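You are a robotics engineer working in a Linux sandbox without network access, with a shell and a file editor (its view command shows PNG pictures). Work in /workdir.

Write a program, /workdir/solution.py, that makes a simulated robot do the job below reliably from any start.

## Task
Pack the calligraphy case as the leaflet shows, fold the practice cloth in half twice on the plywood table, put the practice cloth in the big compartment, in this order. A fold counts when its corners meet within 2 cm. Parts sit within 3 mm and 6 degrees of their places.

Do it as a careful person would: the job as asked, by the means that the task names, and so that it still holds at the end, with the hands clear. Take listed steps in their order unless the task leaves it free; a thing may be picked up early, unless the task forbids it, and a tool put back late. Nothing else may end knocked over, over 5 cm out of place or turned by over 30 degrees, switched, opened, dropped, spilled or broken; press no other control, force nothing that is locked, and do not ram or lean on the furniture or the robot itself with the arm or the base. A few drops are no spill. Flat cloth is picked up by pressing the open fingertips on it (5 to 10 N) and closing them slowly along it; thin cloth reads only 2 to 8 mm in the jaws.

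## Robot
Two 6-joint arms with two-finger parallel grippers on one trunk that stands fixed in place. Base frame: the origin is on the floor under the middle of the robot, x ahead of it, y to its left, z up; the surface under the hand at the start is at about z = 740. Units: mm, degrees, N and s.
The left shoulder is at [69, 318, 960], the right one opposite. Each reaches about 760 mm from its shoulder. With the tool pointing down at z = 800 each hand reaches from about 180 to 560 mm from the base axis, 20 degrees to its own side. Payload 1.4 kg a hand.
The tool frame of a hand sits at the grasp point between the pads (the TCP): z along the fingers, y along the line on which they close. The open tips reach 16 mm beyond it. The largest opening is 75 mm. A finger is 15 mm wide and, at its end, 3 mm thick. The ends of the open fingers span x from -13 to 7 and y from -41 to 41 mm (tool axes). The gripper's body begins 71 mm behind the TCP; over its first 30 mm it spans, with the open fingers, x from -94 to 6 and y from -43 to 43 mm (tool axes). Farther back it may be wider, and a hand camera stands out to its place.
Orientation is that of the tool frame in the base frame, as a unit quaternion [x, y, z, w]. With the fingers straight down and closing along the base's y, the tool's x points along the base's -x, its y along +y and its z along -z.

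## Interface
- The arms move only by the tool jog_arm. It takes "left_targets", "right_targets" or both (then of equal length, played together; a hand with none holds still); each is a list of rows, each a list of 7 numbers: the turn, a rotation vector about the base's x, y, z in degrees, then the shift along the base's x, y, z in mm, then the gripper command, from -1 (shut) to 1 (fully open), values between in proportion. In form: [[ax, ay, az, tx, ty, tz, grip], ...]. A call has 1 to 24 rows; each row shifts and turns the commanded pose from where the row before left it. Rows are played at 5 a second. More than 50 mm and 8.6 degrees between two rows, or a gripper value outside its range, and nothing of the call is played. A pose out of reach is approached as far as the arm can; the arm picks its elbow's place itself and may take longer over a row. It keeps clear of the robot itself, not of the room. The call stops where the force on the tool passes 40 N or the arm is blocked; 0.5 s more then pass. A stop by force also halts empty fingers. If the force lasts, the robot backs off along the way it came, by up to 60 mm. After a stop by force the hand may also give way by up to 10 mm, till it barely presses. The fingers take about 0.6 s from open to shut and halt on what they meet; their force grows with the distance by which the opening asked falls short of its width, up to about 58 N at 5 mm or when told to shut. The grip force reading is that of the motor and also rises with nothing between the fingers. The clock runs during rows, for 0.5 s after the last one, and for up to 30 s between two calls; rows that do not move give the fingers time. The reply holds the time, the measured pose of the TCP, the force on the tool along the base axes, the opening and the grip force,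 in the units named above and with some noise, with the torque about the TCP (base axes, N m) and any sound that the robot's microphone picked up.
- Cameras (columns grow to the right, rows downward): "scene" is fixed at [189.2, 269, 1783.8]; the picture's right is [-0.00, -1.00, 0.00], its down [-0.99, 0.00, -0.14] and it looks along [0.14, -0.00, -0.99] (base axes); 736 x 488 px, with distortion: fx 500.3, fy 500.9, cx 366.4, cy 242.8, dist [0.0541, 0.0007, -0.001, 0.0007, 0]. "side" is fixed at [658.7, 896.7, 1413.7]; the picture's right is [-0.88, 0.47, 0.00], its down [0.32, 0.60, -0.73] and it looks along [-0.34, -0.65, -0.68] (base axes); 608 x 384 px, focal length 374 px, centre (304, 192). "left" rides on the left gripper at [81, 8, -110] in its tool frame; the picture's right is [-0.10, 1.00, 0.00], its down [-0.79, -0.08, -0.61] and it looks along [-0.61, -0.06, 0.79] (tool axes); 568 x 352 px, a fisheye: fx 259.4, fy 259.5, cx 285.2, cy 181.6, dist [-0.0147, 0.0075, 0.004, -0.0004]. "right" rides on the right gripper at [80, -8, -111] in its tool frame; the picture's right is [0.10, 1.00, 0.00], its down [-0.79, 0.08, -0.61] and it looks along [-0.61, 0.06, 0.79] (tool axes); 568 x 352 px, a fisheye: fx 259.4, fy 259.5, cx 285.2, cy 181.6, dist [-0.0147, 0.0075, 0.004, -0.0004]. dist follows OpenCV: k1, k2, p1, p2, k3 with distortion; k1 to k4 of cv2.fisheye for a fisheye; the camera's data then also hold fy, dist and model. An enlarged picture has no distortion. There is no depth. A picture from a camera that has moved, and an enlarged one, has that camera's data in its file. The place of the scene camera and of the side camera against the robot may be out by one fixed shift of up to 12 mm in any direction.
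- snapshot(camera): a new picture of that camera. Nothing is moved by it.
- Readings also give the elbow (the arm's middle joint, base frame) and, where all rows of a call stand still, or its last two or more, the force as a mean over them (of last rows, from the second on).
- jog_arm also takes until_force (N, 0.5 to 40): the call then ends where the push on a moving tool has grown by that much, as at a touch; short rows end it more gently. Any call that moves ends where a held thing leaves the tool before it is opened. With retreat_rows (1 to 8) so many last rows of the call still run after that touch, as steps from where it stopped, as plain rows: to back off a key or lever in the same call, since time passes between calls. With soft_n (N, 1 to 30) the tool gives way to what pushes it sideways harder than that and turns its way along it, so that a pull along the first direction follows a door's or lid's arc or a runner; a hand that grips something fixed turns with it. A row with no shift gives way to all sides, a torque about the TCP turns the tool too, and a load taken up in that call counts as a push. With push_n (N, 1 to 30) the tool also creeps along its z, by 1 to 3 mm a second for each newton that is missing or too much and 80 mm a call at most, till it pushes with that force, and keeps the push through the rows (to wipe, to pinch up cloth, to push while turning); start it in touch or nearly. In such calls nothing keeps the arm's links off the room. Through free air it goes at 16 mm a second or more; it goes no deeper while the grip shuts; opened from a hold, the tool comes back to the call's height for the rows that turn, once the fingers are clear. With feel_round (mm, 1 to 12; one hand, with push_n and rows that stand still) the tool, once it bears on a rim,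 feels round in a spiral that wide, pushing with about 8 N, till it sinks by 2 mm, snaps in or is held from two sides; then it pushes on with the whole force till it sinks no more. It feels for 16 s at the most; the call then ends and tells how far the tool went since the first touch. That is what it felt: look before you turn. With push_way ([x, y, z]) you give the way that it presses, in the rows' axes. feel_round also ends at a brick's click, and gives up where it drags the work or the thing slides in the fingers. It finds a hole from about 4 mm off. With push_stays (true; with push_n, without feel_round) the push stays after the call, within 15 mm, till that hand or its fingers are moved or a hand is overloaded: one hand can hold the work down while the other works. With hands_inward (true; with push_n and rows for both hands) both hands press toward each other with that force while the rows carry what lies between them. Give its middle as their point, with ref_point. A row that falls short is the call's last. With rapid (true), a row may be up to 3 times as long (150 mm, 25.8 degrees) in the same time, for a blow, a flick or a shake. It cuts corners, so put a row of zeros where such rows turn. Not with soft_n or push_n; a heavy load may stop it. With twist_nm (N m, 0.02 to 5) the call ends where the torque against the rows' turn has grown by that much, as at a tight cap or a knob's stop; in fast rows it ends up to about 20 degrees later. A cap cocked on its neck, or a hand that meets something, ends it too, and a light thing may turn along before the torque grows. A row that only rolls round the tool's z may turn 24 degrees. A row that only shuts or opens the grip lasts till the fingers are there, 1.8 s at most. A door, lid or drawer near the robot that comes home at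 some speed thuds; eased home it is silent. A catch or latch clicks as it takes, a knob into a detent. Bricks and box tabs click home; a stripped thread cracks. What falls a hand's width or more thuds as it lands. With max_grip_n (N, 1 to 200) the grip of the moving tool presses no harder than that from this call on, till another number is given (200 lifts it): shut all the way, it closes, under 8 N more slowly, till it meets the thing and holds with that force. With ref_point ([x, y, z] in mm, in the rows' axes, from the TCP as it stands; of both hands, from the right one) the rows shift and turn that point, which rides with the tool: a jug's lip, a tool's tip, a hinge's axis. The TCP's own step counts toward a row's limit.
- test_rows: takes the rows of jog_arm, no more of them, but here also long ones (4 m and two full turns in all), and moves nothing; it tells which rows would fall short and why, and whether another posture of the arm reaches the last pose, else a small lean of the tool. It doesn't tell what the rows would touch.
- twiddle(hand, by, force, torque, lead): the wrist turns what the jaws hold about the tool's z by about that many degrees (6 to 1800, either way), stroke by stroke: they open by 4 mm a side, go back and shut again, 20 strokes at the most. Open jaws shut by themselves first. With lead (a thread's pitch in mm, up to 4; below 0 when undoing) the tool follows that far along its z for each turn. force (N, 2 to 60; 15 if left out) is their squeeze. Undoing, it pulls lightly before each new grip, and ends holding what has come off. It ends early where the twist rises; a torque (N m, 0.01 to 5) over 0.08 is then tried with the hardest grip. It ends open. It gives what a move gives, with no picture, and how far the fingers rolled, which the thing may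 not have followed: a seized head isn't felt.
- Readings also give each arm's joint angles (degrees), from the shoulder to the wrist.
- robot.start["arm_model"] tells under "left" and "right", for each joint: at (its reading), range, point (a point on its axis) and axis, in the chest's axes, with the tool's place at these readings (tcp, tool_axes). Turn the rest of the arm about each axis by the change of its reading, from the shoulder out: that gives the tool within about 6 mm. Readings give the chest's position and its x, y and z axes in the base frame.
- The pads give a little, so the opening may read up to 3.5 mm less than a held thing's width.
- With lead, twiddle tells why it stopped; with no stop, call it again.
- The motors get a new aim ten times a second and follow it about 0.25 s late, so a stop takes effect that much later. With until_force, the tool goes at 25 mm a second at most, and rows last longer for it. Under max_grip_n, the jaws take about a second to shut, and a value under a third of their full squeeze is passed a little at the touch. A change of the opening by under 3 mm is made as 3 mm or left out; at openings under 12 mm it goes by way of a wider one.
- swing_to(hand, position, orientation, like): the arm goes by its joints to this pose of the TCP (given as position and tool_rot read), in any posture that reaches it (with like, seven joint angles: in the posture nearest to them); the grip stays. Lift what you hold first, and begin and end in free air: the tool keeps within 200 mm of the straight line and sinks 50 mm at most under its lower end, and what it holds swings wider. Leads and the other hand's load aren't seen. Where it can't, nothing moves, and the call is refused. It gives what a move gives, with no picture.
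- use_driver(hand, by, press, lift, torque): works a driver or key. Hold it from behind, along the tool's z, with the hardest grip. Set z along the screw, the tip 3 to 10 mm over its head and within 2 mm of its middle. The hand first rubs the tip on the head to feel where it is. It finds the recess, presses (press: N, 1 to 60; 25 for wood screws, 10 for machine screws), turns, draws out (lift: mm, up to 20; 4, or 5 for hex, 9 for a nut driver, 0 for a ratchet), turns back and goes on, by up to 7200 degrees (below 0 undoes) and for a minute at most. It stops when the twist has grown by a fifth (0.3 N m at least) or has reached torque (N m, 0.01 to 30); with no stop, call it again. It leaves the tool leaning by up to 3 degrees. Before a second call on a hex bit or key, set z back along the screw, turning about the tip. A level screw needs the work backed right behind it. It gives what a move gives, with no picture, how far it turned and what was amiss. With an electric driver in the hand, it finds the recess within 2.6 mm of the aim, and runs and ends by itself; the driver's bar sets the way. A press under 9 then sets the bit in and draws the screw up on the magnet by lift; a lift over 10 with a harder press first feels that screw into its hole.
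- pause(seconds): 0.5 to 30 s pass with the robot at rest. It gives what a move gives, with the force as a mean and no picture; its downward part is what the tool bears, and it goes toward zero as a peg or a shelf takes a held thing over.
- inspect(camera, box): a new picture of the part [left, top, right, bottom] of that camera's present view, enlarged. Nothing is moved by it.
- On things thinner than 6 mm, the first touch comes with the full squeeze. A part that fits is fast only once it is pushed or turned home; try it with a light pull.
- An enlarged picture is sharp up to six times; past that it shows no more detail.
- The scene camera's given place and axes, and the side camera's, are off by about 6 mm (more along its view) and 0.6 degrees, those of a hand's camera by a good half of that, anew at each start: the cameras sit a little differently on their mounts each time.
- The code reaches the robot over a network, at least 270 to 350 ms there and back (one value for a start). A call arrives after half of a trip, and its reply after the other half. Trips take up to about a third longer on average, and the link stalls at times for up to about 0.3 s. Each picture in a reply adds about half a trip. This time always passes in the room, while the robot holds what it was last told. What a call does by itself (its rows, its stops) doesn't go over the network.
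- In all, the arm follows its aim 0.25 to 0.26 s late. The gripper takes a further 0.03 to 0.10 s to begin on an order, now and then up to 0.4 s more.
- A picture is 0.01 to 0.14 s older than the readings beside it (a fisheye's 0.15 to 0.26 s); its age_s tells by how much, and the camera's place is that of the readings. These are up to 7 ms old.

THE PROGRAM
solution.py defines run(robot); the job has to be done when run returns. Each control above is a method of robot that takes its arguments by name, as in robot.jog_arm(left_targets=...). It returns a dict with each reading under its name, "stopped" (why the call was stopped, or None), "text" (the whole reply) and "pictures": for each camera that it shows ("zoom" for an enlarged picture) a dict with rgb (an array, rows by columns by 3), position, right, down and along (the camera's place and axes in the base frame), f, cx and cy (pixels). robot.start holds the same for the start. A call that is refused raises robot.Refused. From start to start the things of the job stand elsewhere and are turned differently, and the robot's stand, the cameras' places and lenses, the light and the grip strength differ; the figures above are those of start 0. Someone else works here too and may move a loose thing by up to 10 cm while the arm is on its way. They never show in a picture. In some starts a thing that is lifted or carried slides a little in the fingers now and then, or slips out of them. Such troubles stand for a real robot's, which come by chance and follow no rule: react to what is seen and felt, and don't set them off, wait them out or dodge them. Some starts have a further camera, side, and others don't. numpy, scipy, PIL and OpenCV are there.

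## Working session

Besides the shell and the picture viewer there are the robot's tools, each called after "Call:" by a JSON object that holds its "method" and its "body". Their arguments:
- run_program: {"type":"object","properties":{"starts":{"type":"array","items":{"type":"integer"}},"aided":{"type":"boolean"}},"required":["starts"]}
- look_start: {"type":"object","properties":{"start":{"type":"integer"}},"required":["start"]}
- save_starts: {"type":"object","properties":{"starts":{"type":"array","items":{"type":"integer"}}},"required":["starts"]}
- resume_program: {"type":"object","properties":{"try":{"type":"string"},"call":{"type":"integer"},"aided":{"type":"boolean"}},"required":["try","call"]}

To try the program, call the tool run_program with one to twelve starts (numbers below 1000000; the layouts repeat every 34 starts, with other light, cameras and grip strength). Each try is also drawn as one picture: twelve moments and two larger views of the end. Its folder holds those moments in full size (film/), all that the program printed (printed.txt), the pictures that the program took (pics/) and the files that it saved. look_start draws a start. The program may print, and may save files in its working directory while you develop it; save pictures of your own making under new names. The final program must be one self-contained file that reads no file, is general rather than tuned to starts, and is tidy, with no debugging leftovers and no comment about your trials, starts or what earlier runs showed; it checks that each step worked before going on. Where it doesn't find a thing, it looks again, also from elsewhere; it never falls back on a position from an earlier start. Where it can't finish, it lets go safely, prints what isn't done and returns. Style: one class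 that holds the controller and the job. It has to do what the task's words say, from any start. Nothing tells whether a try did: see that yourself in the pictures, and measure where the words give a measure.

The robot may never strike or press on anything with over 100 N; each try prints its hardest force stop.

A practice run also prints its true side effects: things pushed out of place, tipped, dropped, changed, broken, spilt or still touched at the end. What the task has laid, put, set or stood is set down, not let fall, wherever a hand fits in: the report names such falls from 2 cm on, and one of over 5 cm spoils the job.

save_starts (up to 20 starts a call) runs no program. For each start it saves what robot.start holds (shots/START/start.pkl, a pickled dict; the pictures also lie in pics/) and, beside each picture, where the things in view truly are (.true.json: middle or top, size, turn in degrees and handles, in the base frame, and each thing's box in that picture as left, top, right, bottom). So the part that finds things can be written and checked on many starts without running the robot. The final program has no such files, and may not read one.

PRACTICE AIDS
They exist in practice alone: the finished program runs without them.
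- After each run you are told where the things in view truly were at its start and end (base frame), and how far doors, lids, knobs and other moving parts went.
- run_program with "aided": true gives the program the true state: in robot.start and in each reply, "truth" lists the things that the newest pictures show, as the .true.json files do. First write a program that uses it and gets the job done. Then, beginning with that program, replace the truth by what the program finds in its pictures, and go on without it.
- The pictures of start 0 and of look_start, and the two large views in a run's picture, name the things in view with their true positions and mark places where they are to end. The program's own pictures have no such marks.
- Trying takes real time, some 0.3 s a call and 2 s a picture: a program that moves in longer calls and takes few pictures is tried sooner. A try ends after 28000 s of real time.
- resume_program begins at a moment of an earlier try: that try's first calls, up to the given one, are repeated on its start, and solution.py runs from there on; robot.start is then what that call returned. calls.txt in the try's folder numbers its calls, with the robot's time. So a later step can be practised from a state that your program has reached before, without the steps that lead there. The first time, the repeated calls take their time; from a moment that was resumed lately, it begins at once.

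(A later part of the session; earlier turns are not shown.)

```bash
cd /workdir; cat src/30_things.py src/35_ground.py src/37_search.py
```

```text
# ------------------------------------------------------------------------------------------ things

INSERT = 22.0
FLOOR = 4.0
BOARD_TOP = 9.0
COMPARTMENT = np.array([0.0, 95.0, FLOOR])
HOVER = 35.0
FINGER = ((16, -5.9, 5.3, 0, 3), (-9.3, -26.8, 6.3, 0.34, 6.4), (-45.5, -56.8, 6.3, 2.5, 21.3),
          (-71, -94, 6.3, 3.5, 22))
POCKETS = [(rectangle(213.3, 14, INSERT, (0, y)), 5) for y in (-9, -39)]
POCKETS += [(rectangle(92, 18, INSERT, (x, -73)), 6.5) for x in (56, -56)]
POCKETS += [(rectangle(87, 54, INSERT, (-64, -136)), 10), (rectangle(22, 22, INSERT, (24, -164)), 10),
            (circle(24, INSERT, (86, -138)), 10), (circle(17, INSERT, (24, -117)), 10)]


def case_shape():
    """The case, from the middle of its underside, with the big compartment toward +y."""
    walls = [block(4.5, 375, 0, 26, (s * 122.4, 0)) for s in (1, -1)]
    walls += [block(240.3, 4.5, 0, 26, (0, s * 185.25)) for s in (1, -1)]
    inside = [block(240.3, 190, 0, INSERT, (0, -88)), block(240.3, 176, 0, FLOOR, (0, 95))]
    return make_shape(walls + inside, [(rim, UP, 1) for rim, _ in POCKETS])


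def finger_solids(gap, grown=0.0):
    """The two fingers in tool axes, from their cross sections: z, x from, x to, y from, y to."""
    return [np.array([[x, side * (gap / 2 + y), z + grown]
                      for z, x0, x1, y0, y1 in pair
                      for x in (x0 - grown, x1 + grown) for y in (y0 - grown, y1 + grown)])
            for pair in zip(FINGER, FINGER[1:]) for side in (1, -1)]


def finger_outline(gap):
    """The fingers' ends as dark silhouettes, without the seams between their sections."""
    shape = make_shape(finger_solids(gap))
    low, high = np.sort([shape.a[:, 2], shape.b[:, 2]], 0)
    kept = (low > -50) & ((high > low) | (low > 0))
    for key in ('a', 'b', 'n1', 'n2'):
        setattr(shape, key, getattr(shape, key)[kept])
    shape.sharp, shape.polarity = np.zeros(kept.sum(), bool), np.ones(kept.sum())
    return shape


def gripper_blocker(gap):
    return make_shape(finger_solids(gap, 1.5) + [block(120, 130, -120, -60, (-44, 0))])


def hand_points(gap, opening=0.0):
    """Points on the hand in tool axes, as it opens from a gap, and how far each stays off things."""
    points = []
    for z in (16, 10, 2, -9, -21, -33, -45, -58):
        x0, x1, y0, y1 = (np.interp(-z, -np.array(FINGER)[:, 0], c) for c in np.array(FINGER).T[1:])
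        points += [(x, side * (gap / 2 + y), z) for side in (1, -1)
                   for y in np.linspace(y0 + 1, y1 + opening / 2, 2 + (opening > 14))
                   for x in np.linspace(x0, x1, 2 + int((x1 - x0) / 16))]
    for axes in ((np.linspace(-94, 10, 5), np.linspace(-62, 62, 6), (-64, -120)),
                 ((69, 93), (-20, 0, 20), (-96, -122)), ((-80, -10), (-40, 40), (-190,))):
        points += list(zip(*grid(*axes)))
    points = np.array(points, float)
    return points, np.interp(-points[:, 2], (-16, 60), (0.3, 7))


def grasps(tips, width, spins=(0, 180), angles=np.arange(-30, 53, 7.5), frame=np.eye(4), cost=0.0):
    """Tool poses in a part's axes that close on it with the fingertips at one of the given points.

    The tool is spun about the frame's z from closing along its y, then tilted about the line on
    which it closes. From above, the tips' lower corner is at the point. With a wider range of
    angles the tips go a little beyond it.
    """
    tip, spin, angle = grid(np.arange(len(tips)), spins, angles)
    T = frame @ hand_pose(np.zeros(3), spin, angle)
    if np.ptp(angles) < 90:
        T = lift(5.6 * np.abs(T[:, 2, 0])) @ T @ lift(-16)
    else:
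        T = T @ lift(-12)
    return [Record(pose=shift(tips[k]) @ pose, width=width, span=width, cost=cost + 2 * k)
            for k, pose in zip(tip, T)]


def askew(part, grasp):
    """Tool poses turned, rolled or drawn back from a grasp on a resting part, and what each costs.

    The part turns into the square grasp as the fingers close.
    """
    T = part.pose @ grasp.pose
    pivot = shift(apply(T, 16 * UP)) @ turn(Z, heading(T[:3, Y]))
    yaw, roll, back = grid(np.arange(-30, 31, 10), np.arange(-24, 25, 8), (0, 4, 8))
    change = turn(Z, yaw) @ turn(Y, roll)
    tips = apply(inverse(pivot) @ T, [(0, side * (grasp.width / 2 + 7), 16) for side in (1, -1)])
    rise = tips[:, 2].min() - apply(change, tips)[..., 2].min(1)
    poses = lift(rise + 0.4 * back) @ pivot @ change @ inverse(pivot) @ T @ lift(-0.6 * back)
    return poses, 4 + (yaw / 7) ** 2 + (roll / 5) ** 2 + back


def straddled(part, grasp, T):
    """The grasp made from a tool pose askew of it; None if the fingers would miss the part."""
    x, y, z = apply(inverse(T) @ part.pose, part.skin).T
    edge = np.interp(-z, -np.array(FINGER)[:, 0], np.array(FINGER)[:, 1])
    across = apply(inverse(grasp.pose), part.skin)[:, 1]
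    gripped = (z < 12) & (x > edge + 1) & (x < 5)
    if not all((gripped & (side * across > grasp.width / 2 - 1)).any() for side in (1, -1)):
        return None
    passed = y[(z < 18) & (x > edge - 3) & (x < 9)]
    pose = inverse(part.pose) @ T @ shift((0, (passed.min() + passed.max()) / 2, 0))
    return Record(pose=pose, width=grasp.width, span=np.ptp(passed), cost=grasp.cost)


def make_part(name, solids, marks, colours, seats, holds, stances, symmetry, mass, base=None, drop=0):
    """A part, described from the middle of its underside and used from its centre.

    It belongs at one of the seats, on its base part or else in the case. The stances are the ways
    in which it can rest, upright first. It repeats so many times in a turn about its z (0: round).
    It is let go drop above its seat.
    """
    height = np.vstack(solids)[:, 2].max()
    down = lift(-height / 2)
    shape = make_shape([apply(down, s) for s in solids], [(apply(down, p), n, n is UP) for p, n in marks])
    for hold in holds:
        hold.pose = down @ hold.pose
    return Record(name=name, shape=shape, skin=skin(shape, 3), radius=norm(shape.points).max(),
                  height=height, colours=colours, grasps=holds, stances=stances, symmetry=symmetry,
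                  mass=mass, base=base, drop=drop, depth=(11 if base else INSERT) - seats[0][2],
                  seats=[shift(seat) @ lift(height / 2) for seat in seats],
                  pose=None, packed=False, missed=[])


def make_parts():
    """The parts in the order of the leaflet."""
    upright, on_side, on_end = np.eye(4), turn(X, 90), turn(Y, 90)
    around, all_round = np.arange(0, 360, 30), np.arange(-180, 180, 7.5)

    def at(*heights):
        return [(0, 0, z) for z in heights]

    def bands(radius, *heights):
        return [(circle(radius, z), None) for z in heights]

    def brush(name, colours, y):
        along = lift(6) @ turn(Y, 90)
        solid = apply(along, lathe((6, -105), (6, 77), (4.2, 92), (0.6, 105), count=16))
        ferrule = [(apply(along, circle(6, x, count=16)), None) for x in (57, 67.5)]
        holds = grasps([(x, 0, 1.5) for x in (-8, -28, 12)], 12)
        return make_part(name, [solid], ferrule, colours, [(0.5, y, INSERT - 5)], holds, [upright],
                         1, 0.03, drop=4.5)

    def weight():
        holds = grasps([(0, 0, 3.5), (0, 0, 9), (-12, 0, 9), (12, 0, 9)], 16)
        ends = [(x, 0, 9) for x in (26, -26)]
        holds += grasps(ends, 16, angles=all_round, cost=12)
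        holds += grasps(ends, 18, angles=all_round, frame=on_side, cost=12)
        part = make_part('paperweight', [block(90, 16, 0, 18)], [], ['brass'],
                         [(x, -73, INSERT - 6.5) for x in (56, -56)], holds, [upright, on_end, on_side], 2, 0.3)
        part.shape.polished, part.shape.rounded = True, 1.0
        return part

    pot = make_part('paste pot', [lathe((23, 0), (23, 22))],
                    [(circle(18.9, 22), UP), *bands(23, 4.7, 8.75)], ['paste', 'white'],
                    [(86, -138, INSERT - 10)], grasps(at(6, 12.5), 46, around), [upright], 0, 0.07)
    stone = make_part('ink stone', [block(85, 52, 0, 22)], [(rectangle(73.5, 40.5, 22), UP)],
                      ['slate'], [(-64, -136, INSERT - 10)],
                      grasps([(0, 0, 6), (0, 0, 12.5), (-12, 0, 8), (12, 0, 8)], 52), [upright], 2, 0.3)
    pot_cover = make_part('pot cover', [lathe((17, 0), (17, 6.7)),
                                        lathe((23, 6.7), (23, 10.7), (6, 15.9)),
                                        lathe((6, 15.9), (7.25, 25.5), (5, 29))], [], ['blue'],
                          [(0, 0, 11 - 6.7)], grasps(at(17.5), 14.5, around), [upright], 0, 0.03, pot)
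    stone_cover = make_part('stone cover', [block(85, 52, 8.5, 17), block(71, 38, 0, 8.5)], [],
                            ['rosewood'], [(0, 0, 11 - 8.5)],
                            grasps([(0, 0, 5), (0, 0, 9.5), (-12, 0, 6), (12, 0, 6)], 52),
                            [upright], 2, 0.07, stone)
    stone_cover.shape.rounded = 0.9
    seal = make_part('seal', [block(20, 20, 0, 56)], [], ['jade'],
                     [(24, -164, INSERT - 10)],
                     grasps(at(34, 41), 20, (0, 90, 180, 270))
                     + grasps(at(40, 28, 16), 20, (0, 90, 180, 270), all_round, cost=10),
                     [upright, on_end], 4, 0.08)
    bottle = make_part('ink bottle', [lathe((16, 0), (16, 45.7), (9, 52.8)), lathe((9.4, 52.8), (9.4, 66))],
                       bands(16, 13.9, 23.4, 29.2, 39), ['black', 'cream'], [(24, -117, INSERT - 10)],
                       grasps(at(30), 32, around) + grasps(at(54), 18.8, around, cost=4)
                       + grasps(at(36), 32, around[::3], all_round, cost=10),
                       [upright, on_end], 0, 0.08)
    return [brush('beige brush', ['bamboo', 'white'], -9),
            brush('brown brush', ['ebony', 'tuft'], -39),
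            weight(), weight(), pot, stone, pot_cover, stone_cover, seal, bottle]


CASE = case_shape()
BOARD = make_shape([block(330, 240, 0, BOARD_TOP)])
RAILS = make_shape([block(10, length, BOARD_TOP, top, (x, y)) for x in (-70, 30)
                    for length, y, top in ((78, 33, 18), (12, 0, 21), (26, 33, 21), (12, 66, 21))])
LEAFLET = make_shape([np.array([(x, y, z) for x, z in ((-5, 0), (195, 0), (185, 265))
                                for y in (-216, 216)], float)])
TRUNK = make_shape([block(246, 846, 0, 860, (40, 0)), block(130, 740, 0, 1000, (50, 0))])


# -------------------------------------------------------------------------------- the height field

CELL = 2.0
CORNER = np.array([0.0, -760.0])
CELLS = (460, 880)


def cover(image, points, value):
    """Paint the convex hull of points that are given as rows and columns."""
    hull = cv2.convexHull(np.round(points[:, ::-1] * 16).astype(np.int32))
    return cv2.fillConvexPoly(image, hull, value, cv2.LINE_8, 4)


def height_field(bodies):
    """The height of the table and of the bodies on it, rows along x and columns along y."""
    field = np.full(CELLS, TABLE, np.float32)
    for body in bodies:
        for solid in body.shape.solids:
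            points = apply(body.pose, solid)
            planes = ConvexHull(points).equations
            low, high = (np.clip((p[:2] - CORNER) // CELL + 1, 0, CELLS).astype(int)
                         for p in (points.min(0), points.max(0)))
            i, j = grid(np.arange(low[0], high[0]), np.arange(low[1], high[1]))
            upward = planes[:, 2] > -1e-6
            level = -((np.c_[i, j] * CELL + CORNER) @ planes[:, :2].T + planes[:, 3])
            level /= np.where(upward, np.maximum(planes[:, 2], 1e-6), planes[:, 2])
            top, bottom = level[:, upward].min(1), level[:, ~upward].max(1)
            field[i, j] = np.where(top > bottom, np.maximum(field[i, j], top), field[i, j])
        for rim, depth in POCKETS if body.shape is CASE else ():
            rim = apply(body.pose, rim + np.sign(rim - rim.mean(0)) * [1, 1, 0])
            cover(field, (rim[:, :2] - CORNER) / CELL, TABLE + INSERT - depth)
    return field


def widened(field, by):
    size = 2 * round(by / CELL) + 1
    return cv2.dilate(field, cv2.getStructuringElement(cv2.MORPH_ELLIPSE, (size, size)))


def headroom(field, points):
    """How far the points are above the field."""
    cell = np.clip((points[..., :2] - CORNER) / CELL + 0.5, 0, np.subtract(CELLS, 1)).astype(int)
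    return points[..., 2] - field[cell[..., 0], cell[..., 1]]


def settled(part, pose, field):
    """The pose in which a part rests on the field, leaning from the given one where it must."""
    points = part.skin @ pose[:3, :3].T
    depth = -points[:, 2].min()
    points, lean = points[points[:, 2] < min(11 - depth, -1)], np.zeros(2)
    level = np.ptp(headroom(field, points * [1.1, 1.1, 0] + origin(pose))) < 0.5
    for step, count in ((1, 0),) if level else ((5, 6), (1, 4)):
        a, b = grid(*(middle + step * np.arange(-count, count + 1) for middle in lean))
        leans = turn(X, a) @ turn(Y, b)
        rise = -headroom(field, apply(leans, points) + origin(pose)).min(1)
        k = (rise + depth * (1 - leans[:, 2, 2]) + 0.02 * np.hypot(a, b)).argmin()
        lean = np.array([a[k], b[k]])
    return lift(rise[k]) @ shift(origin(pose)) @ leans[k] @ shift(-origin(pose)) @ pose


# ------------------------------------------------------------------------------- recognising parts

# Each colour's log red over green, log blue over green and log brightness, and their spreads.
COLOURS = {
    'plywood': ((0.17, -0.26, 0.0), (0.03, 0.04, 0.25)),
    'grey': ((0.0, 0.02, -0.08), (0.03, 0.045, 0.22)),
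    'felt': ((0.73, -0.06, -0.45), (0.07, 0.04, 0.35)),
    'bamboo': ((0.19, -0.37, -0.28), (0.03, 0.04, 0.2)),
    'white': ((0.03, -0.01, 0.3), (0.03, 0.04, 0.2)),
    'ebony': ((0.21, -0.04, -0.88), (0.06, 0.04, 0.22)),
    'tuft': ((0.31, -0.35, -0.35), (0.04, 0.05, 0.2)),
    'brass': ((0.24, -0.85, -0.3), (0.08, 0.2, 0.6)),
    'paste': ((1.0, 0.01, -0.6), (0.13, 0.04, 0.25)),
    'slate': ((0.0, 0.07, -0.95), (0.04, 0.04, 0.28)),
    'blue': ((-0.24, 0.53, -0.45), (0.09, 0.13, 0.35)),
    'rosewood': ((0.36, -0.08, -0.62), (0.08, 0.05, 0.22)),
    'jade': ((-0.12, -0.21, -0.2), (0.06, 0.07, 0.35)),
    'black': ((0.01, 0.01, -1.35), (0.06, 0.06, 0.35)),
    'cream': ((0.07, -0.17, -0.1), (0.03, 0.05, 0.3)),
}
# What some of them also look like, in shade or lit by the red felt.
SHADES = {'white': ['grey'], 'black': ['ebony', 'slate'], 'slate': ['ebony', 'black']}


def tints(rgb):
    red, green, blue = np.moveaxis(np.log(rgb + np.float32(3)), -1, 0)
    return np.stack([red - green, blue - green, (red + green + blue) / 3], -1)


def white_point(rgb):
    """The tints of a neutral grey in this picture, judged by the plywood."""
    tint, plywood = tints(rgb[::3, ::3]).reshape(-1, 3), np.array(COLOURS['plywood'][0])
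    white = np.array([0.0, -0.04, 4.7])
    for width in (1.5, 1, 0.6):
        near = (np.abs(tint - white - plywood) < width * np.array([0.08, 0.1, 0.6])).all(1)
        if near.sum() > 50:
            white = np.median(tint[near], 0) - plywood
    return white


def likeness(rgb, white, names):
    """How likely each pixel is to have one of the named colours rather than another."""
    tint = (tints(rgb) - white).astype(np.float32)
    odds = {name: (1 + (((tint - np.float32(mean)) / np.float32(spread)) ** 2).sum(-1) / 8) ** -5
            for name, (mean, spread) in COLOURS.items()}
    return np.nan_to_num(sum(odds[name] for name in names) / (sum(odds.values()) + 1e-3))


def find_slab(view, length, width, z, trait, sides=4, low=(60, -700), high=(860, 950)):
    """The pose of the rectangle at whose sides a trait of the colours rises most, going inward.

    With three sides, the rectangle's far side does not count.
    """
    cell = 3.0
    tint = cv2.GaussianBlur(trait(plan_view(view, low, high, TABLE + z, cell)), (0, 0), 0.8)
    centre = (tint.shape[1] / 2, tint.shape[0] / 2)
    a, b = round(length / cell / 2), round(width / cell / 2)
    best = None
    for yaw in range(-30, 31, 2):
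        spin = cv2.getRotationMatrix2D(centre, -yaw, 1)
        image = cv2.warpAffine(tint, spin, tint.shape[::-1], borderValue=np.nan)
        score = 1
        for axis, sign in ((0, 1), (1, 1), (1, -1), (0, -1))[:sides]:
            rise = sign * (np.roll(image, -1, axis) - np.roll(image, 1, axis))
            side = cv2.blur(np.nan_to_num(np.clip(rise, 0, 0.25), nan=0.04), ((2 * b, 1), (1, 2 * a))[axis])
            score = score * np.roll(side + 0.1 * (4 - sides) * axis, sign * (a, b)[axis], axis)
        score[:a + 1] = score[-a - 1:] = score[:, :b] = score[:, -b:] = 0
        row, column = np.unravel_index(score.argmax(), score.shape)
        if best is None or score.max() > best[0]:
            place = cv2.invertAffineTransform(spin) @ (column, row, 1)
            best = score.max(), shift([*(low + cell * place[::-1]), TABLE]) @ turn(Z, yaw)
    return best[1]


def find_leaflet(view, case):
    """The pose of the leaflet's foot, where the plywood meets white paper behind the case."""
    def paper(rgb):
        return likeness(rgb, view.white, ['white']) / 10 - likeness(rgb, view.white, ['plywood']) / 5

    x, y = origin(case.pose)[:2]
    slab = find_slab(view, 30, 420, 5, paper, 3, (x + 135, y - 300), (x + 380, y + 900))
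    return slab @ shift((-15, 0, 0))


def shadow(view, points, z):
    """Where the points appear on the plane at height z."""
    eye = origin(eye_pose(view))
    return (eye + (points - eye) * ((z - eye[2]) / (points[:, 2] - eye[2]))[:, None])[:, :2]


def find_table(view, things):
    """The corners of the table top on which these things stand, as far as it is seen."""
    cell, low = 4.0, np.array([100.0, -700.0])
    wood = likeness(plan_view(view, low, (900, 950), TABLE, cell), view.white, ['plywood', 'bamboo'])
    wood = cv2.morphologyEx(np.uint8(wood > 0.5), cv2.MORPH_OPEN, np.ones((3, 3)))
    cover(wood, (np.vstack([apply(t.pose, t.shape.points)[:, :2] for t in things]) - low) / cell, 1)
    _, labels, sizes, _ = cv2.connectedComponentsWithStats(cv2.dilate(wood, np.ones((9, 9))))
    cells = np.argwhere(wood * (labels == 1 + sizes[1:, cv2.CC_STAT_AREA].argmax()))
    return low + cell * cells[ConvexHull(cells).vertices]


def colour_plan(colours, view, low, high, z, cell, others):
    """A plan of where the colours show, with the other bodies blanked, but for case and board."""
    plan = likeness(plan_view(view, low, high, z, cell), view.white, colours).astype(np.float32)
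    for body in others:
        if not any(body.shape is shape for shape in (CASE, BOARD, RAILS)):
            cover(plan, (shadow(view, apply(body.pose, body.shape.points), z) - low) / cell, 0)
    return plan


def colour_spots(part, view, table, others, count=5):
    """The places on the table where the part's main colour shows most."""
    cell, z, low = 3.0, TABLE + 20, table.min(0)
    size = np.sort(np.ptp(part.shape.points, axis=0))
    plan = colour_plan(part.colours[:1], view, low, table.max(0), z, cell, others)
    blobs = cv2.GaussianBlur(plan, (0, 0), size[1] / 4 / cell)
    blobs -= cv2.GaussianBlur(plan, (0, 0), size[1] / cell)
    blobs *= cover(np.zeros_like(blobs), (table - low) / cell, 1)
    spots = []
    for _ in range(count):
        row, column = np.unravel_index(blobs.argmax(), blobs.shape)
        spots.append(np.array([*(low + cell * np.array([row, column])), z]))
        cv2.circle(blobs, (int(column), int(row)), round(size[2] * 0.7 / cell), -1, -1)
    return spots


def guesses(part, view, spot, reach, cell, field, others):
    """Poses within reach of a spot at which the part's silhouette fits its colours, best first."""
    half = 1.3 * part.radius + 12
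    low, high = spot[:2] - half - reach, spot[:2] + half + reach + cell
    plan = colour_plan(part.colours, view, low, high, spot[2], cell, others)
    ring = np.ones((2 * round(4 / cell) + 1,) * 2, np.uint8)
    floor = spot[2] - headroom(field, spot)
    found = []
    for number, stance in enumerate(part.stances[:1] if part.shape.polished else part.stances):
        repeats = part.symmetry if stance[2, 2] > 0.5 else 2 if part.symmetry else 1
        for yaw in np.arange(0, 360 / repeats, 4 if part.radius > 60 else 9) if repeats else [0]:
            pose = turn(Z, yaw) @ stance
            pose = shift([*spot[:2], floor - apply(pose, part.shape.points)[:, 2].min()]) @ pose
            inside = np.zeros((int(2 * half / cell),) * 2, np.float32)
            for solid in part.shape.solids:
                cover(inside, (shadow(view, apply(pose, solid), spot[2]) - spot[:2] + half) / cell, 1)
            around = cv2.dilate(inside, ring) - inside
            pattern = inside / max(inside.sum(), 1) - around / max(around.sum(), 1)
            score = cv2.matchTemplate(plan, pattern, cv2.TM_CCORR)
            slide = np.array(np.unravel_index(score.argmax(), score.shape)) * cell - reach
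            found.append(Record(score=score.max(), stance=number, pose=shift([*slide, 0]) @ pose))
    return sorted(found, key=lambda guess: -guess.score)


def squared(pose, way, axis=None):
    """The pose turned the shortest way till one of its axes, or the given one, points that way."""
    axes = np.hstack([pose[:3, :3], -pose[:3, :3]]).T
    axis = axes[(axes @ way).argmax()] if axis is None else axis
    turned = pose.copy()
    turned[:3, :3] = Rotation.align_vectors([way], [axis])[0].as_matrix() @ pose[:3, :3]
    return turned


def visible(view, points, bodies):
    """The pixels of those points that are in the picture and that no body hides."""
    points = points[in_picture(view, project(view, points))]
    for body in [*bodies, *riders(view)]:
        points = points[~hidden(body, origin(eye_pose(view)), points)]
    return project(view, points)


def agreement(part, view, others):
    """How much of the part's visible surface has its colours in the picture."""
    points = apply(part.pose, part.skin[::1 + len(part.skin) // 400])
    if part.shape.polished:
        top = squared(part.pose, UP)[2, :3] @ part.pose[:3, :3].T
        points = points[points @ top > (points @ top).max() - 1]
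    uv = visible(view, points, [part, *others])
    if len(uv) < 10:
        return 0.0
    colours = {name for colour in part.colours for name in [colour, *SHADES.get(colour, ())]}
    return likeness(sample(view.picture['rgb'], uv[None]), view.white, colours).mean()


def groove_side(part, view, others):
    """How much darker a line shows where the seal's groove belongs than at its other end."""
    across, depths = np.linspace(-7, 7, 8), []
    ring = np.array([p for a in across for s in (10, -10) for p in ((a, s, 0), (s, a, 0))])
    for end in (1, -1):
        profile = []
        for z in np.arange(19, 25.6, 0.5):
            uv = visible(view, apply(part.pose, ring + end * z * UP), [part, *others])
            profile.append(np.log(sample(view.image, uv[None]).mean()) if len(uv) > 3 else np.nan)
        profile = np.array(profile)
        dips = np.minimum(profile[:-6], profile[6:]) - profile[3:-3]
        depths.append(np.nan_to_num(dips).max())
    return depths[0] - depths[1]


def judged(part, view, fit, others):
    edges, colour = fit.share[0] * min(1, fit.count[0] / 20), agreement(part, view, others)
    return Record(pose=part.pose, edges=edges, colour=colour, merit=edges * (0.4 + colour ** 0.5))


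def grounded(part, pose, floor):
    return lift(floor - apply(pose, part.shape.points)[:, 2].min()) @ pose


def sunk(part, field):
    """How deep a part is in the field, not counting the edges of steps."""
    return -headroom(-widened(-field, 4), apply(part.pose, part.skin)).min()


def supports(part, pose, field):
    """The ways in which a part near a step may rest, as poses and floors: on it, under it, leaning."""
    level = squared(pose, UP)
    around = apply(level, 1.4 * part.skin)
    floors = around[:, 2] - headroom(field, around)
    high = floors > floors.min() + 2
    if not high.any():
        return []
    pivot = shift(origin(level)) @ turn(Z, heading(around[high].mean(0) - around[~high].mean(0)))
    return [(level, np.median(floors[high])),
            *((pivot @ turn(Y, -lean) @ inverse(pivot) @ level, floors.min()) for lean in (0, 9, 17, 25))]


def fit_resting(part, view, pose, reach, field, others, floor=None):
    """Fit a part that rests on the field, from a pose that is up to reach mm off.

    With a floor given, it keeps about the lean of that pose.
    """
    def rest(pose):
        return settled(part, squared(pose, UP), field) if floor is None else grounded(part, pose, floor)

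    scale = view.picture['f'] / norm(origin(pose) - origin(eye_pose(view)))
    spacing = max(2.5, 2 * scale)
    part.pose = rest(pose)
    steps = project(view, origin(part.pose) + np.diag([1.0, 1, 0]))
    slide = best_slide(view, [part], reach * scale, others, spacing)
    part.pose = shift([*np.linalg.solve((steps[:2] - steps[2]).T, slide), 0]) @ part.pose
    for reaches in ([4 * scale, 3 * scale, 2 * scale], [1.5 * scale, 3, 2]):
        part.pose = rest(part.pose)
        lean = 0.5 if np.abs(part.pose[2, :3]).max() > 0.999 else 4
        doubt = doubt_about(part.pose, shift(origin(part.pose)), [lean, lean, 8, 8, 8, 0.3 + lean / 4])
        fit = align([view], [part], [unknown(part, doubt)], np.maximum(reaches, 2), others, spacing)
    found = judged(part, view, fit, others)
    if floor is not None:
        afloat = floor - origin(part.pose)[2] + headroom(widened(field, 4), origin(part.pose))
        found.merit *= 0.6 if max(sunk(part, field), afloat) > 2.5 else 1 - lean / 40
    return found


def fit_in_place(part, view, pose, field, others):
    """Fit a part that is about at this pose, whatever it rests on."""
    part.pose = pose
    doubt = doubt_about(pose, shift(origin(pose)), [1.5, 1.5, 2, 1.5, 1.5, 0.7])
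    fit = align([view], [part], [unknown(part, doubt)], [6, 4, 3, 2], others, 3)
    return judged(part, view, fit, others)


def best_of(fits):
    return max(fits, key=lambda fit: fit.merit)


def fit_from(part, view, ranked, field, others):
    """The best fit that comes of a few guesses at one stance, with more tries where it is poor."""
    starts = []
    for guess in ranked:
        if len(starts) < 3 and all(norm(untwist(inverse(pose) @ guess.pose)[:3]) > 12 for pose in starts):
            starts.append(guess.pose)
    best = best_of(fit_resting(part, view, pose, 7, field, others) for pose in starts)
    if best.edges > 0.85 or best.colour < 0.2:
        return best
    turned = shift(origin(best.pose)) @ turn(Z, (-6, 6)) @ shift(-origin(best.pose)) @ best.pose
    best = best_of([best, *(fit_resting(part, view, pose, 5, field, others) for pose in turned)])
    return best_of([best, *(fit_resting(part, view, pose, 10, field, others, floor)
                            for pose, floor in supports(part, best.pose, field))])


def recognise(part, view, spot, reach, field, others, expected=None):
    """The best fit of a part within reach of a spot, where the part is then put."""
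    fits = []
    if expected is not None:
        fits = [fit_resting(part, view, expected, 5, field, others),
                fit_in_place(part, view, expected, field, others)]
        for fit in fits:
            fit.merit += 0.04
    if all(fit.merit < 0.95 for fit in fits):
        ranked = guesses(part, view, spot, reach, 1.5, field, others)
        ranked = [guess for guess in ranked if guess.score >= ranked[0].score - 0.3]
        fits += [fit_from(part, view, [guess for guess in ranked if guess.stance == stance], field, others)
                 for stance in {guess.stance for guess in ranked}]
    best = best_of(fits)
    part.pose = best.pose
    part.pose = lift(max(0.0, sunk(part, field))) @ part.pose
    if part.name == 'seal':
        if expected is not None and expected[:3, 2] @ part.pose[:3, 2] < 0:
            part.pose = part.pose @ turn(Y, 180)
        if groove_side(part, view, others) < -0.04:
            part.pose = part.pose @ turn(Y, 180)
    return Record(pose=part.pose, merit=best.merit, fits=fits)


def twins(part):
    """The poses in which the part looks as it does now."""
    if 'brush' in part.name:
        return part.pose @ turn(X, np.arange(360))
    poses = part.pose @ turn(Z, np.arange(0, 360, 360 / (part.symmetry or 720)))
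    return np.concatenate([poses, poses @ turn(X, 180)]) if part.name == 'paperweight' else poses


def nearest_twin(part, like):
    poses = twins(part)
    return poses[np.einsum('nij,ij->n', poses[:, :3, :3], like[:3, :3]).argmax()]


def in_stance(part):
    """The twin of the part's pose that is nearest to one of its stances."""
    poses = twins(part)
    return poses[(poses[:, 2, :3] @ np.array(part.stances)[:, 2, :3].T).max(1).round(6).argmax()]


def headroom_needed(part, T):
    """How far above a grasp the fingertips are clear of the part."""
    tips = apply(T, [(x, y, 16) for x in (-6, 6) for y in (-20, 20)])
    return float(np.clip(apply(part.pose, part.shape.points)[:, 2].max() - tips[:, 2].min() + 3, 8, 22))
```

```bash
cd /workdir; cat src/40_control.py src/50_find.py
```

```text
class Job:
    """The controller of the robot and the job that it does."""

    def __init__(self, robot):
        self.robot = robot
        self.random = np.random.default_rng(0)
        self.arms = {hand: self.new_arm(hand) for hand in SIDE}
        self.overhead = Record(pose=camera_pose(robot.start['pictures']['scene']))
        self.whites = {}
        self.case, self.board, self.rails, self.leaflet = (
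            Record(shape=shape, pose=None) for shape in (CASE, BOARD, RAILS, LEAFLET))
        self.trunk = Record(shape=TRUNK, pose=np.eye(4))
        self.table = None
        self.parts = make_parts()

    # ---------------------------------------------------------------------------------------- arms

    def new_arm(self, hand):
        start = self.robot.start
        pose = self.read_pose(start, hand)
        mount = inverse(pose) @ camera_pose(start['pictures'][hand])
        return Record(command=pose, q=backward(hand, pose), slack=np.zeros(6), grip=1.0,
                      gap=start[hand + '_finger_gap'], errors=ERROR_MEAN.copy(),
                      doubt=np.diag(ERROR_SPREAD ** 2), leads=LEADS.copy(), given_mount=mount,
                      mount=mount, held=None, hold=None, astray=False)

    @staticmethod
    def read_pose(reply, hand):
        T = shift(reply[hand + '_position'])
        T[:3, :3] = Rotation.from_quat(reply[hand + '_tool_rot']).as_matrix()
        return T

    def links(self, hand, errors=None):
        """The true angles of an arm's links."""
        arm = self.arms[hand]
        errors = arm.errors if errors is None else errors
        return arm.q + joint_errors(hand, arm.q, errors) + errors[LASH] * arm.slack

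    def tool(self, hand):
        return true_pose(hand, self.links(hand), self.arms[hand].errors)

    def readings_for(self, hand, links):
        errors = self.arms[hand].errors
        return links - joint_errors(hand, links - joint_errors(hand, links, errors), errors)

    def reach_margin(self, hand, T):
        """Degrees left to the nearest joint limit at these tool poses; negative out of reach."""
        errors = self.arms[hand].errors
        q = true_links(hand, T, errors) - errors[OFFSET]
        return np.nan_to_num(np.minimum(q - JOINT_LOW, JOINT_HIGH - q).min(-1), nan=-90.0)

    def note(self, reply):
        """Take over the readings of a reply. The local calibration fades with the way gone."""
        for hand, arm in self.arms.items():
            q = backward(hand, self.read_pose(reply, hand))
            gone = q - arm.q
            arm.q, arm.gap = q, reply[hand + '_finger_gap']
            kept = np.ones(36)
            kept[LOCAL] = np.exp(-norm(gone) / 50 - min(norm(gone), 1) / 12)
            arm.errors = arm.errors * kept
            arm.doubt = arm.doubt * np.outer(kept, kept) + np.diag((1 - kept ** 2) * ERROR_SPREAD ** 2)
        return reply

    def swing(self, hand, T):
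        """Go through free air to a pose as it is read; this also fixes the commanded pose."""
        arm = self.arms[hand]
        before = arm.q
        try:
            self.note(self.robot.swing_to(hand=hand, position=origin(T).tolist(),
                                          orientation=Rotation.from_matrix(T[:3, :3]).as_quat().tolist()))
            arm.command, arm.astray = T, False
            arm.slack = np.clip(arm.slack + (arm.q - before) / 0.25, -1, 1)
        except self.robot.Refused:
            q = backward(hand, T)
            self.move({hand: true_pose(hand, q + joint_errors(hand, q, arm.errors), arm.errors)})
            arm.astray = True

    @staticmethod
    def rows(start, poses, grip):
        before = np.concatenate([start[None], poses[:-1]])
        return np.c_[untwist(poses @ inverse(before))[:, :3], origin(poses) - origin(before),
                     np.broadcast_to(grip, len(poses))]

    def send(self, commands, grips=None, **options):
        """Play commanded poses, a row each, for one hand or both. False if they fell short.

        A stop makes the measured poses the commanded ones, for both arms.
        """
        rows = {hand: self.rows(self.arms[hand].command, poses, (grips or {}).get(hand, self.arms[hand].grip))
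                for hand, poses in commands.items()}
        count = len(next(iter(commands.values())))
        for part in np.array_split(np.arange(count), -(-count // 24)):
            reply = self.note(self.robot.jog_arm(
                **{hand + '_targets': rows[hand][part].tolist() for hand in rows}, **options))
            short = 'out of reach' in reply['text']
            for hand, arm in self.arms.items():
                if hand in rows:
                    arm.command, arm.grip = commands[hand][part[-1]], float(rows[hand][part[-1], 6])
                    arm.astray |= short or 'push_n' in options
                if reply['stopped'] or short and hand in rows:
                    arm.command = forward(hand, arm.q)
            if reply['stopped'] or short:
                return False
        return True

    def allowed(self, hand, *poses):
        """Whether the robot would let the tool go to these poses; it keeps well clear of its own body."""
        arm = self.arms[hand]
        aims = self.readings_for(hand, true_links(hand, shift((-5, 0, 0)) @ poses[::-1], arm.errors))
        if np.isnan(aims).any():
            return True
        poses = forward(hand, np.vstack([np.linspace(backward(hand, arm.command), aims[0], 7)[1:], aims[1:]]))
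        reply = self.robot.test_rows(**{hand + '_targets': self.rows(arm.command, poses, arm.grip).tolist()})
        return "robot's body" not in reply['text']

    def move(self, paths, pace=30.0, grips=None, learn=False, press=0.0):
        """Take one hand or both through true tool poses, by at most pace mm a row.

        Each joint's command leads it by its friction and by what the load makes it sag, so that it
        arrives where it should. Slow moves through free air can teach the leads.
        """
        ways, counts = {}, 1
        for hand, path in paths.items():
            way = true_links(hand, np.reshape(path, (-1, 4, 4)), self.arms[hand].errors)
            if self.reach_margin(hand, np.reshape(path, (-1, 4, 4))).min() < -2.5:
                raise RuntimeError(f'a pose is out of the {hand} arm\'s reach')
            ways[hand] = way = np.vstack([self.links(hand), way])
            poses = forward(hand, way)
            steps = untwist(inverse(poses[:-1]) @ poses[1:])
            need = np.max([norm(steps[:, 3:]), 5 * norm(steps[:, :3]),
                           4 * np.abs(np.diff(way, axis=0)).max(1)], 0)
            counts = np.maximum(counts, np.ceil(need / pace).astype(int))
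        aims = {}
        for hand, way in ways.items():
            arm = self.arms[hand]
            links = np.vstack([np.linspace(a, b, n + 1)[1:] for a, b, n in zip(way, way[1:], counts)])
            sense, offsets = np.zeros(6), []
            for leg in np.diff(way, axis=0):
                sense = np.where(np.abs(leg) > 0.04, np.sign(leg), sense)
                arm.slack = np.where(sense == 0, arm.slack, sense)
                lead = (arm.leads[0] * (1 - sense) + arm.leads[1] * (1 + sense)) / 2
                offsets.append(lead - arm.errors[LASH] * arm.slack)
            aim = self.readings_for(hand, links) + np.repeat(offsets, counts, 0)
            if arm.held:
                torque = arm.held.mass * 9.81 * levers(hand, links, origin(arm.hold)) / 1000
                aim += np.degrees(torque / STIFFNESS)
            aim -= np.degrees(press * levers(hand, links, 16 * UP) / 1000 / STIFFNESS)
            aim = np.clip(aim, JOINT_LOW + 0.3, JOINT_HIGH - 0.3)
            aims[hand] = np.vstack([backward(hand, arm.command), aim, aim[-1]])
        before = {hand: self.arms[hand].q for hand in ways}
        done = self.send(self.within_row_limits(aims), grips)
        for hand, way in ways.items() if done and learn else ():
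            arm, leg, short = self.arms[hand], way[-1] - way[-2], way[-1] - self.links(hand)
            stuck = (np.abs(arm.q - before[hand]) < 0.04) & (short * leg > 0) & (np.abs(short) > 0.08)
            more = np.where(stuck, 0.22 * np.sign(short), 0.35 * np.clip(short, -0.6, 0.6))
            arm.leads = LEADS * np.clip((arm.leads + more * [leg < -0.3, leg > 0.3]) / LEADS, 0.4, 2.2)
        return done

    @staticmethod
    def within_row_limits(aims):
        """Commanded poses along joint angles, with every step that is too long for a row halved."""
        while True:
            poses = {hand: forward(hand, q) for hand, q in aims.items()}
            steps = np.array([untwist(inverse(T[:-1]) @ T[1:]) for T in poses.values()])
            long = np.flatnonzero(((norm(steps[..., :3]) > 8.4) | (norm(steps[..., 3:]) > 49)).any(0))
            if not len(long):
                return {hand: T[1:] for hand, T in poses.items()}
            aims = {hand: np.insert(q, long + 1, (q[long] + q[long + 1]) / 2, 0)
                    for hand, q in aims.items()}

    def set_gap(self, hand, gap, rows=1, **options):
        """Open or shut the fingers to a gap, over so many rows, with the arm at rest."""
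        arm = self.arms[hand]
        grips = np.linspace(arm.grip, np.clip(gap / 37.5 - 1, -1, 1), rows + 1)[1:]
        return self.send({hand: np.repeat(arm.command[None], rows, 0)}, {hand: grips}, **options)

    def bodies(self, but=None):
        """The things whose places are known."""
        things = [self.case, self.board, self.rails, *self.parts]
        return [thing for thing in things if thing.pose is not None and thing is not but]

    def obstacles(self, but=None):
        return widened(height_field([*self.bodies(but), self.leaflet, self.trunk]), 2)

    def raised(self, hand, T, height):
        """The pose that much higher, and tilted or drawn inward where the arm needs that."""
        bearing = turn(Z, heading(origin(T) - shoulder(hand)))
        lean, inward = grid(np.arange(-30, 61, 2), (0, 0.3, 0.6))
        poses = (shift(origin(T)) @ bearing @ shift(height * np.c_[-inward, 0 * lean, 1 + 0 * lean])
                 @ turn(Y, -lean) @ inverse(bearing) @ shift(-origin(T)) @ T)
        cost = np.abs(lean) + 60 * inward - 100 * np.minimum(self.reach_margin(hand, poses), 2.5)
        return poses[cost.argmin()]

    def route(self, hand, T):
        """The lowest and straightest way to a pose that keeps the hand and its load clear.

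        A long way also clears the tallest part, wherever someone may have put that.
        """
        arm, here = self.arms[hand], self.tool(hand)
        field = np.maximum(self.obstacles(arm.held), TABLE + 68 * (norm(origin(T - here)[:2]) > 60))
        points = hand_points(arm.gap, 75 - arm.gap)[0]
        if arm.held:
            points = np.vstack([points, apply(arm.hold, arm.held.skin[:300])])
        best = (-np.inf, None)
        for rise, inward in sorted(zip(*grid(np.arange(0, 200, 10), (0, 50, 100, 150))), key=sum):
            level = min(here[2, 3], T[2, 3]) + rise
            path = [self.raised(hand, E, level - E[2, 3]) if level > E[2, 3] else E for E in (here, T)]
            if inward:
                middle = true_pose(hand, true_links(hand, np.array(path), arm.errors).mean(0), arm.errors)
                path.insert(1, shift(inward * unit((shoulder(hand) - origin(middle)) * (1, 1, 0))) @ middle)
            if self.reach_margin(hand, np.array(path)).min() > -2:
                links = true_links(hand, np.array(path), arm.errors)
                way = np.linspace(links[:-1], links[1:], 24).reshape(-1, 6)
                room = headroom(field, apply(true_pose(hand, way, arm.errors), points)).min()
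                if room > best[0] + 3 or room > 16:
                    best = room, path
                if room > 16:
                    break
        return [*(best[1] or []), T]

    def travel(self, hand, T, gap=None):
        """Go to a pose through free air. If the command has gone astray, fix it on arrival."""
        arm = self.arms[hand]
        grips = None if gap is None else {hand: min(gap / 37.5 - 1, 1)}
        done = self.move({hand: self.route(hand, T)}, 24 if arm.held else 36, grips)
        if done and (arm.astray or norm(origin(self.tool(hand) - T)) > 9):
            self.swing(hand, forward(hand, arm.q))
        return done

    def park(self, hand, bearing=PARKED[0]):
        """Take an arm out of the way, to its own side."""
        q = np.r_[SIDE[hand] * bearing, PARKED[1:]]
        arm = self.arms[hand]
        if np.abs(arm.q - q)[1:4].max() > 8 or SIDE[hand] * arm.q[0] < bearing - 8:
            self.travel(hand, true_pose(hand, q, arm.errors))

    # ------------------------------------------------------------------------------------- cameras

    def white(self, camera, picture):
        if camera not in self.whites:
            self.whites[camera] = white_point(picture['rgb'])
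        return self.whites[camera]

    def scene_view(self, centre=None, width=None):
        """A picture from above: all of it, or enlarged so that it spans width mm about a point."""
        if centre is None:
            picture = self.robot.snapshot(camera='scene')['pictures']['scene']
            return make_view(picture, self.overhead, white=self.white('scene', picture))
        lens = self.robot.start['pictures']['scene']
        size = np.array(lens['rgb'].shape[1::-1], float)
        seen = apply(inverse(self.overhead.pose), centre)
        box = size * np.clip(width * lens['f'] / seen[2] / size[0], 1 / 6, 1)
        corner = np.clip(pixels(lens, seen) - box / 2, 0, size - box)
        reply = self.robot.inspect(camera='scene', box=np.r_[corner, corner + box].astype(int).tolist())
        picture = reply['pictures']['zoom']
        given = inverse(camera_pose(lens)) @ camera_pose(picture)
        return make_view(picture, self.overhead, given, self.whites['scene'])

    def hand_view(self, hand):
        """A picture from a hand at rest, on a carrier that stands for the tool."""
        arm = self.arms[hand]
        for _ in range(4):
            picture = self.robot.snapshot(camera=hand)['pictures'][hand]
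            pose = camera_pose(picture) @ inverse(arm.given_mount)
            crept = norm(origin(pose) - origin(forward(hand, arm.q)))
            arm.q = backward(hand, pose)
            if crept < 1.0:
                break
        return make_view(picture, Record(pose=self.tool(hand)), arm.mount, self.white(hand, picture),
                         [gripper_blocker(arm.gap)])

    def tool_doubt(self, hand):
        """How the tool's pose varies with the arm's errors, and the covariance that results."""
        arm = self.arms[hand]
        back = inverse(self.tool(hand))
        varied = [true_pose(hand, self.links(hand, e), e) for e in arm.errors + 0.01 * np.eye(36)]
        slope = untwist(back @ np.array(varied)).T / 0.01
        return slope, slope @ arm.doubt @ slope.T + np.diag([0.02] * 3 + [0.05] * 3) ** 2

    def localise(self, hand, view, landmarks, others=()):
        """Find the tool's pose from the landmarks in its picture and calibrate the arm with it."""
        arm, tool = self.arms[hand], view.carrier
        slope, doubt = self.tool_doubt(hand)
        expected, best = tool.pose, None
        spread = np.sqrt(np.diag(doubt))
        blur = view.picture['f'] * (np.radians(spread[:3].max()) + spread[3:].max() / 250)
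        span = float(np.clip(2 * blur, 4, 30))
        for attempt in range(16 if span > 10 else 4):
            scatter = self.random.multivariate_normal(np.zeros(6), doubt) * min(attempt, 2) * 0.6
            tool.pose = expected @ twist(scatter)
            if span > 10 or attempt:
                u, v = np.degrees(best_slide(view, landmarks, max(span, 10), others) / view.picture['f'])
                tool.pose = tool.pose @ view.mount @ twist([v, -u, 0, 0, 0, 0]) @ inverse(view.mount)
            reaches = [r for r in (10, 7, 5) if r < span or attempt] + [4, 3, 2]
            fit = align([view], landmarks, [unknown(tool, doubt, expected)], reaches, others, 6)
            fit.met, fit.pose = fit.share @ fit.count / max(fit.count.sum(), 1), tool.pose
            if best is None or fit.met > best.met:
                best = fit
            if best.met > 0.75:
                break
        found = best.met > 0.6 and best.count.sum() > 40
        if found:
            gain = arm.doubt @ slope.T
            weight = best.information @ np.linalg.inv(np.eye(6) + doubt @ best.information)
            arm.errors = arm.errors + gain @ np.linalg.solve(doubt, untwist(inverse(expected) @ best.pose))
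            left = arm.doubt - gain @ weight @ gain.T
            arm.doubt = (left + left.T) / 2
        tool.pose = self.tool(hand)
        return found

    def find_mount(self, hand, picture):
        """Fit the camera's place on the hand to the outline of the fingers."""
        arm = self.arms[hand]
        fingers = Record(shape=finger_outline(arm.gap), pose=np.eye(4))
        camera = Record(pose=None)
        view, best = make_view(picture, camera), (0, arm.mount)
        for depth in (0, 3, -3):
            camera.pose = arm.given_mount @ lift(depth)
            slide = best_slide(view, [fingers], 16, spacing=3) * 115 / picture['f']
            camera.pose = camera.pose @ shift([*-slide, 0])
            prior = unknown(camera, [0.3] * 3 + [3] * 3, arm.given_mount)
            fit = align([view], [fingers], [prior], [6, 4, 3, 2, 2], spacing=2)
            best = max(best, (fit.share[0], camera.pose), key=lambda pair: pair[0])
        arm.mount = best[1]
        return best[0]

    # --------------------------------------------------------------------------- case, board, arms

    def find_furniture(self):
        """Locate the case and the board; their known sizes also set the scene camera right."""
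        flat = [1e-3, 1e-3, 3, 20, 20, 1e-3]
        given = self.overhead.pose
        for _ in range(3):
            whole = self.scene_view()
            self.case.pose = find_slab(whole, 240, 366, 24, lambda rgb: tints(rgb)[..., 0])
            self.board.pose = find_slab(whole, 330, 240, BOARD_TOP, lambda rgb: tints(rgb) @ (-1, 1, 0))
            bodies = [self.case, self.board]
            unknowns = [unknown(body, flat) for body in bodies]
            unknowns.append(unknown(self.overhead, [0.5, 0.5, 0.4, 4, 4, 8], given))
            align([whole], bodies, unknowns, [4, 3, 2, 2], spacing=3)
            views = [self.scene_view(origin(body.pose), 600) for body in bodies]
            fit = align(views, bodies, unknowns, [4, 3, 2, 2], spacing=3)
            if fit.share.min() > 0.55:
                self.rails.pose = self.board.pose
                self.leaflet.pose = find_leaflet(whole, self.case)
                self.table = find_table(whole, bodies)
                return whole
        raise RuntimeError('the case or the parts board was not found')

    def landmarks(self):
        return [self.case, self.board]

    def gaze(self, hand, target, height, swivel=0.0, tilt=10.0):
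        """A tool pose at a height over the table, with the camera looking toward the target."""
        yaw = heading(target - shoulder(hand))
        for back in range(0, 400, 20):
            place = apply(turn(Z, yaw), (-back, 0, 0)) + (*target[:2], TABLE + height)
            T = hand_pose(place, yaw + swivel, tilt)
            if self.reach_margin(hand, T) > 4:
                break
        return T

    def calibrate(self, hand):
        """Show the case to an arm's camera from several poses, then the board to the left one."""
        side, case, board = SIDE[hand], self.case.pose, self.board.pose
        stops = [(apply(case, (-40, 60 * side, 0)), 190, 0, 10),
                 (apply(case, (-60, 40 + 90 * side, 0)), 140, 40 * side, 25),
                 (apply(case, (-30, 70 + 130 * side, 0)), 130, -30 * side, 0)]
        if hand == 'left':
            stops += [(apply(board, (-30, -60, 0)), 190, 0, 10), (apply(board, (0, 0, 0)), 160, 40, 25)]
        found = 0
        for number, stop in enumerate(stops):
            self.swing(hand, self.gaze(hand, *stop))
            self.note(self.robot.pause(seconds=1.0))
            view = self.hand_view(hand)
            if not number:
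                self.find_mount(hand, view.picture)
                view.mount = self.arms[hand].mount
            found += self.localise(hand, view, self.landmarks(), self.bodies())
        if found < 2:
            raise RuntimeError(f'the {hand} camera does not recognise the case')


    def prepare(self):
        for hand in SIDE:
            self.swing(hand, forward(hand, PARKED * [SIDE[hand], 1, 1, 1, 1, 1]))
        self.survey()
        for hand in ('right', 'left'):
            self.calibrate(hand)
            self.park(hand, 20)
        for part in self.parts:
            if part.pose is None:
                self.seek(part)

    # ------------------------------------------------------------------------------- finding parts

    def look(self, hand):
        """A picture from a hand, set right by the case and the board, and whether those were seen."""
        arm, view = self.arms[hand], self.hand_view(hand)
        if arm.held:
            arm.held.pose = self.tool(hand) @ arm.hold
        view.placed = self.localise(hand, view, self.landmarks(), self.bodies())
        if arm.held:
            arm.held.pose = self.tool(hand) @ arm.hold
        return view

    def search(self, part, view, enlarge):
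        """Seek a part all over the table in a picture; its pose is None if it is not there."""
        others = self.bodies(part)
        field, blanked = height_field(others), [*others, self.leaflet]
        ranked = sorted((guesses(part, view, spot, part.radius, 3, field, blanked)[0]
                         for spot in colour_spots(part, view, self.table, blanked)),
                        key=lambda guess: -guess.score)
        best, tried = Record(merit=0.65, pose=None), []
        for guess in ranked:
            spot = origin(guess.pose)
            if guess.score > 0.15 and best.merit < 1 and all(norm(spot - old) > 15 for old in tried):
                tried.append(spot)
                close = self.scene_view(spot, 240 + 1.5 * part.radius) if enlarge else view
                best = best_of([best, recognise(part, close, spot, 12, field, others)])
        part.pose = best.pose

    def survey(self):
        """Find the furniture and the loose parts from above."""
        for hand in SIDE:
            if self.table is not None:
                self.park(hand)
        before = self.case.pose
        whole = self.find_furniture()
        loose = [part for part in self.parts
                 if not part.packed and all(part is not arm.held for arm in self.arms.values())]
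        for part in self.parts:
            if part.packed:
                part.pose = self.case.pose @ inverse(before) @ part.pose
        for part in loose:
            part.pose = None
        for part in loose:
            self.search(part, whole, True)

    def seek(self, part):
        """Look for a lost part from above, then through the hands' cameras."""
        self.survey()
        spots = [('left', self.board, (0, 0, 0)), ('right', self.case, (0, -60, 0)),
                 ('left', self.board, (0, -260, 0)), ('right', self.case, (0, 180, 0)),
                 ('left', self.board, (-120, 100, 0)), ('left', self.board, (160, 60, 0))]
        for hand, body, spot in spots:
            if part.pose is None:
                self.take_turn(hand)
                self.travel(hand, self.gaze(hand, apply(body.pose, spot), 170, tilt=-5), 75)
                self.search(part, self.look(hand), False)
        if part.pose is None:
            raise RuntimeError(f'the {part.name} was not found')

    def inspect_part(self, hand, part):
        """Measure a resting part from close by. False, and no pose, if it is not about there."""
        view, others = self.look(hand), self.bodies(part)
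        fit = recognise(part, view, origin(part.pose), 15, height_field(others), others, part.pose)
        if fit.merit < 0.6:
            part.pose = None
        return view
```

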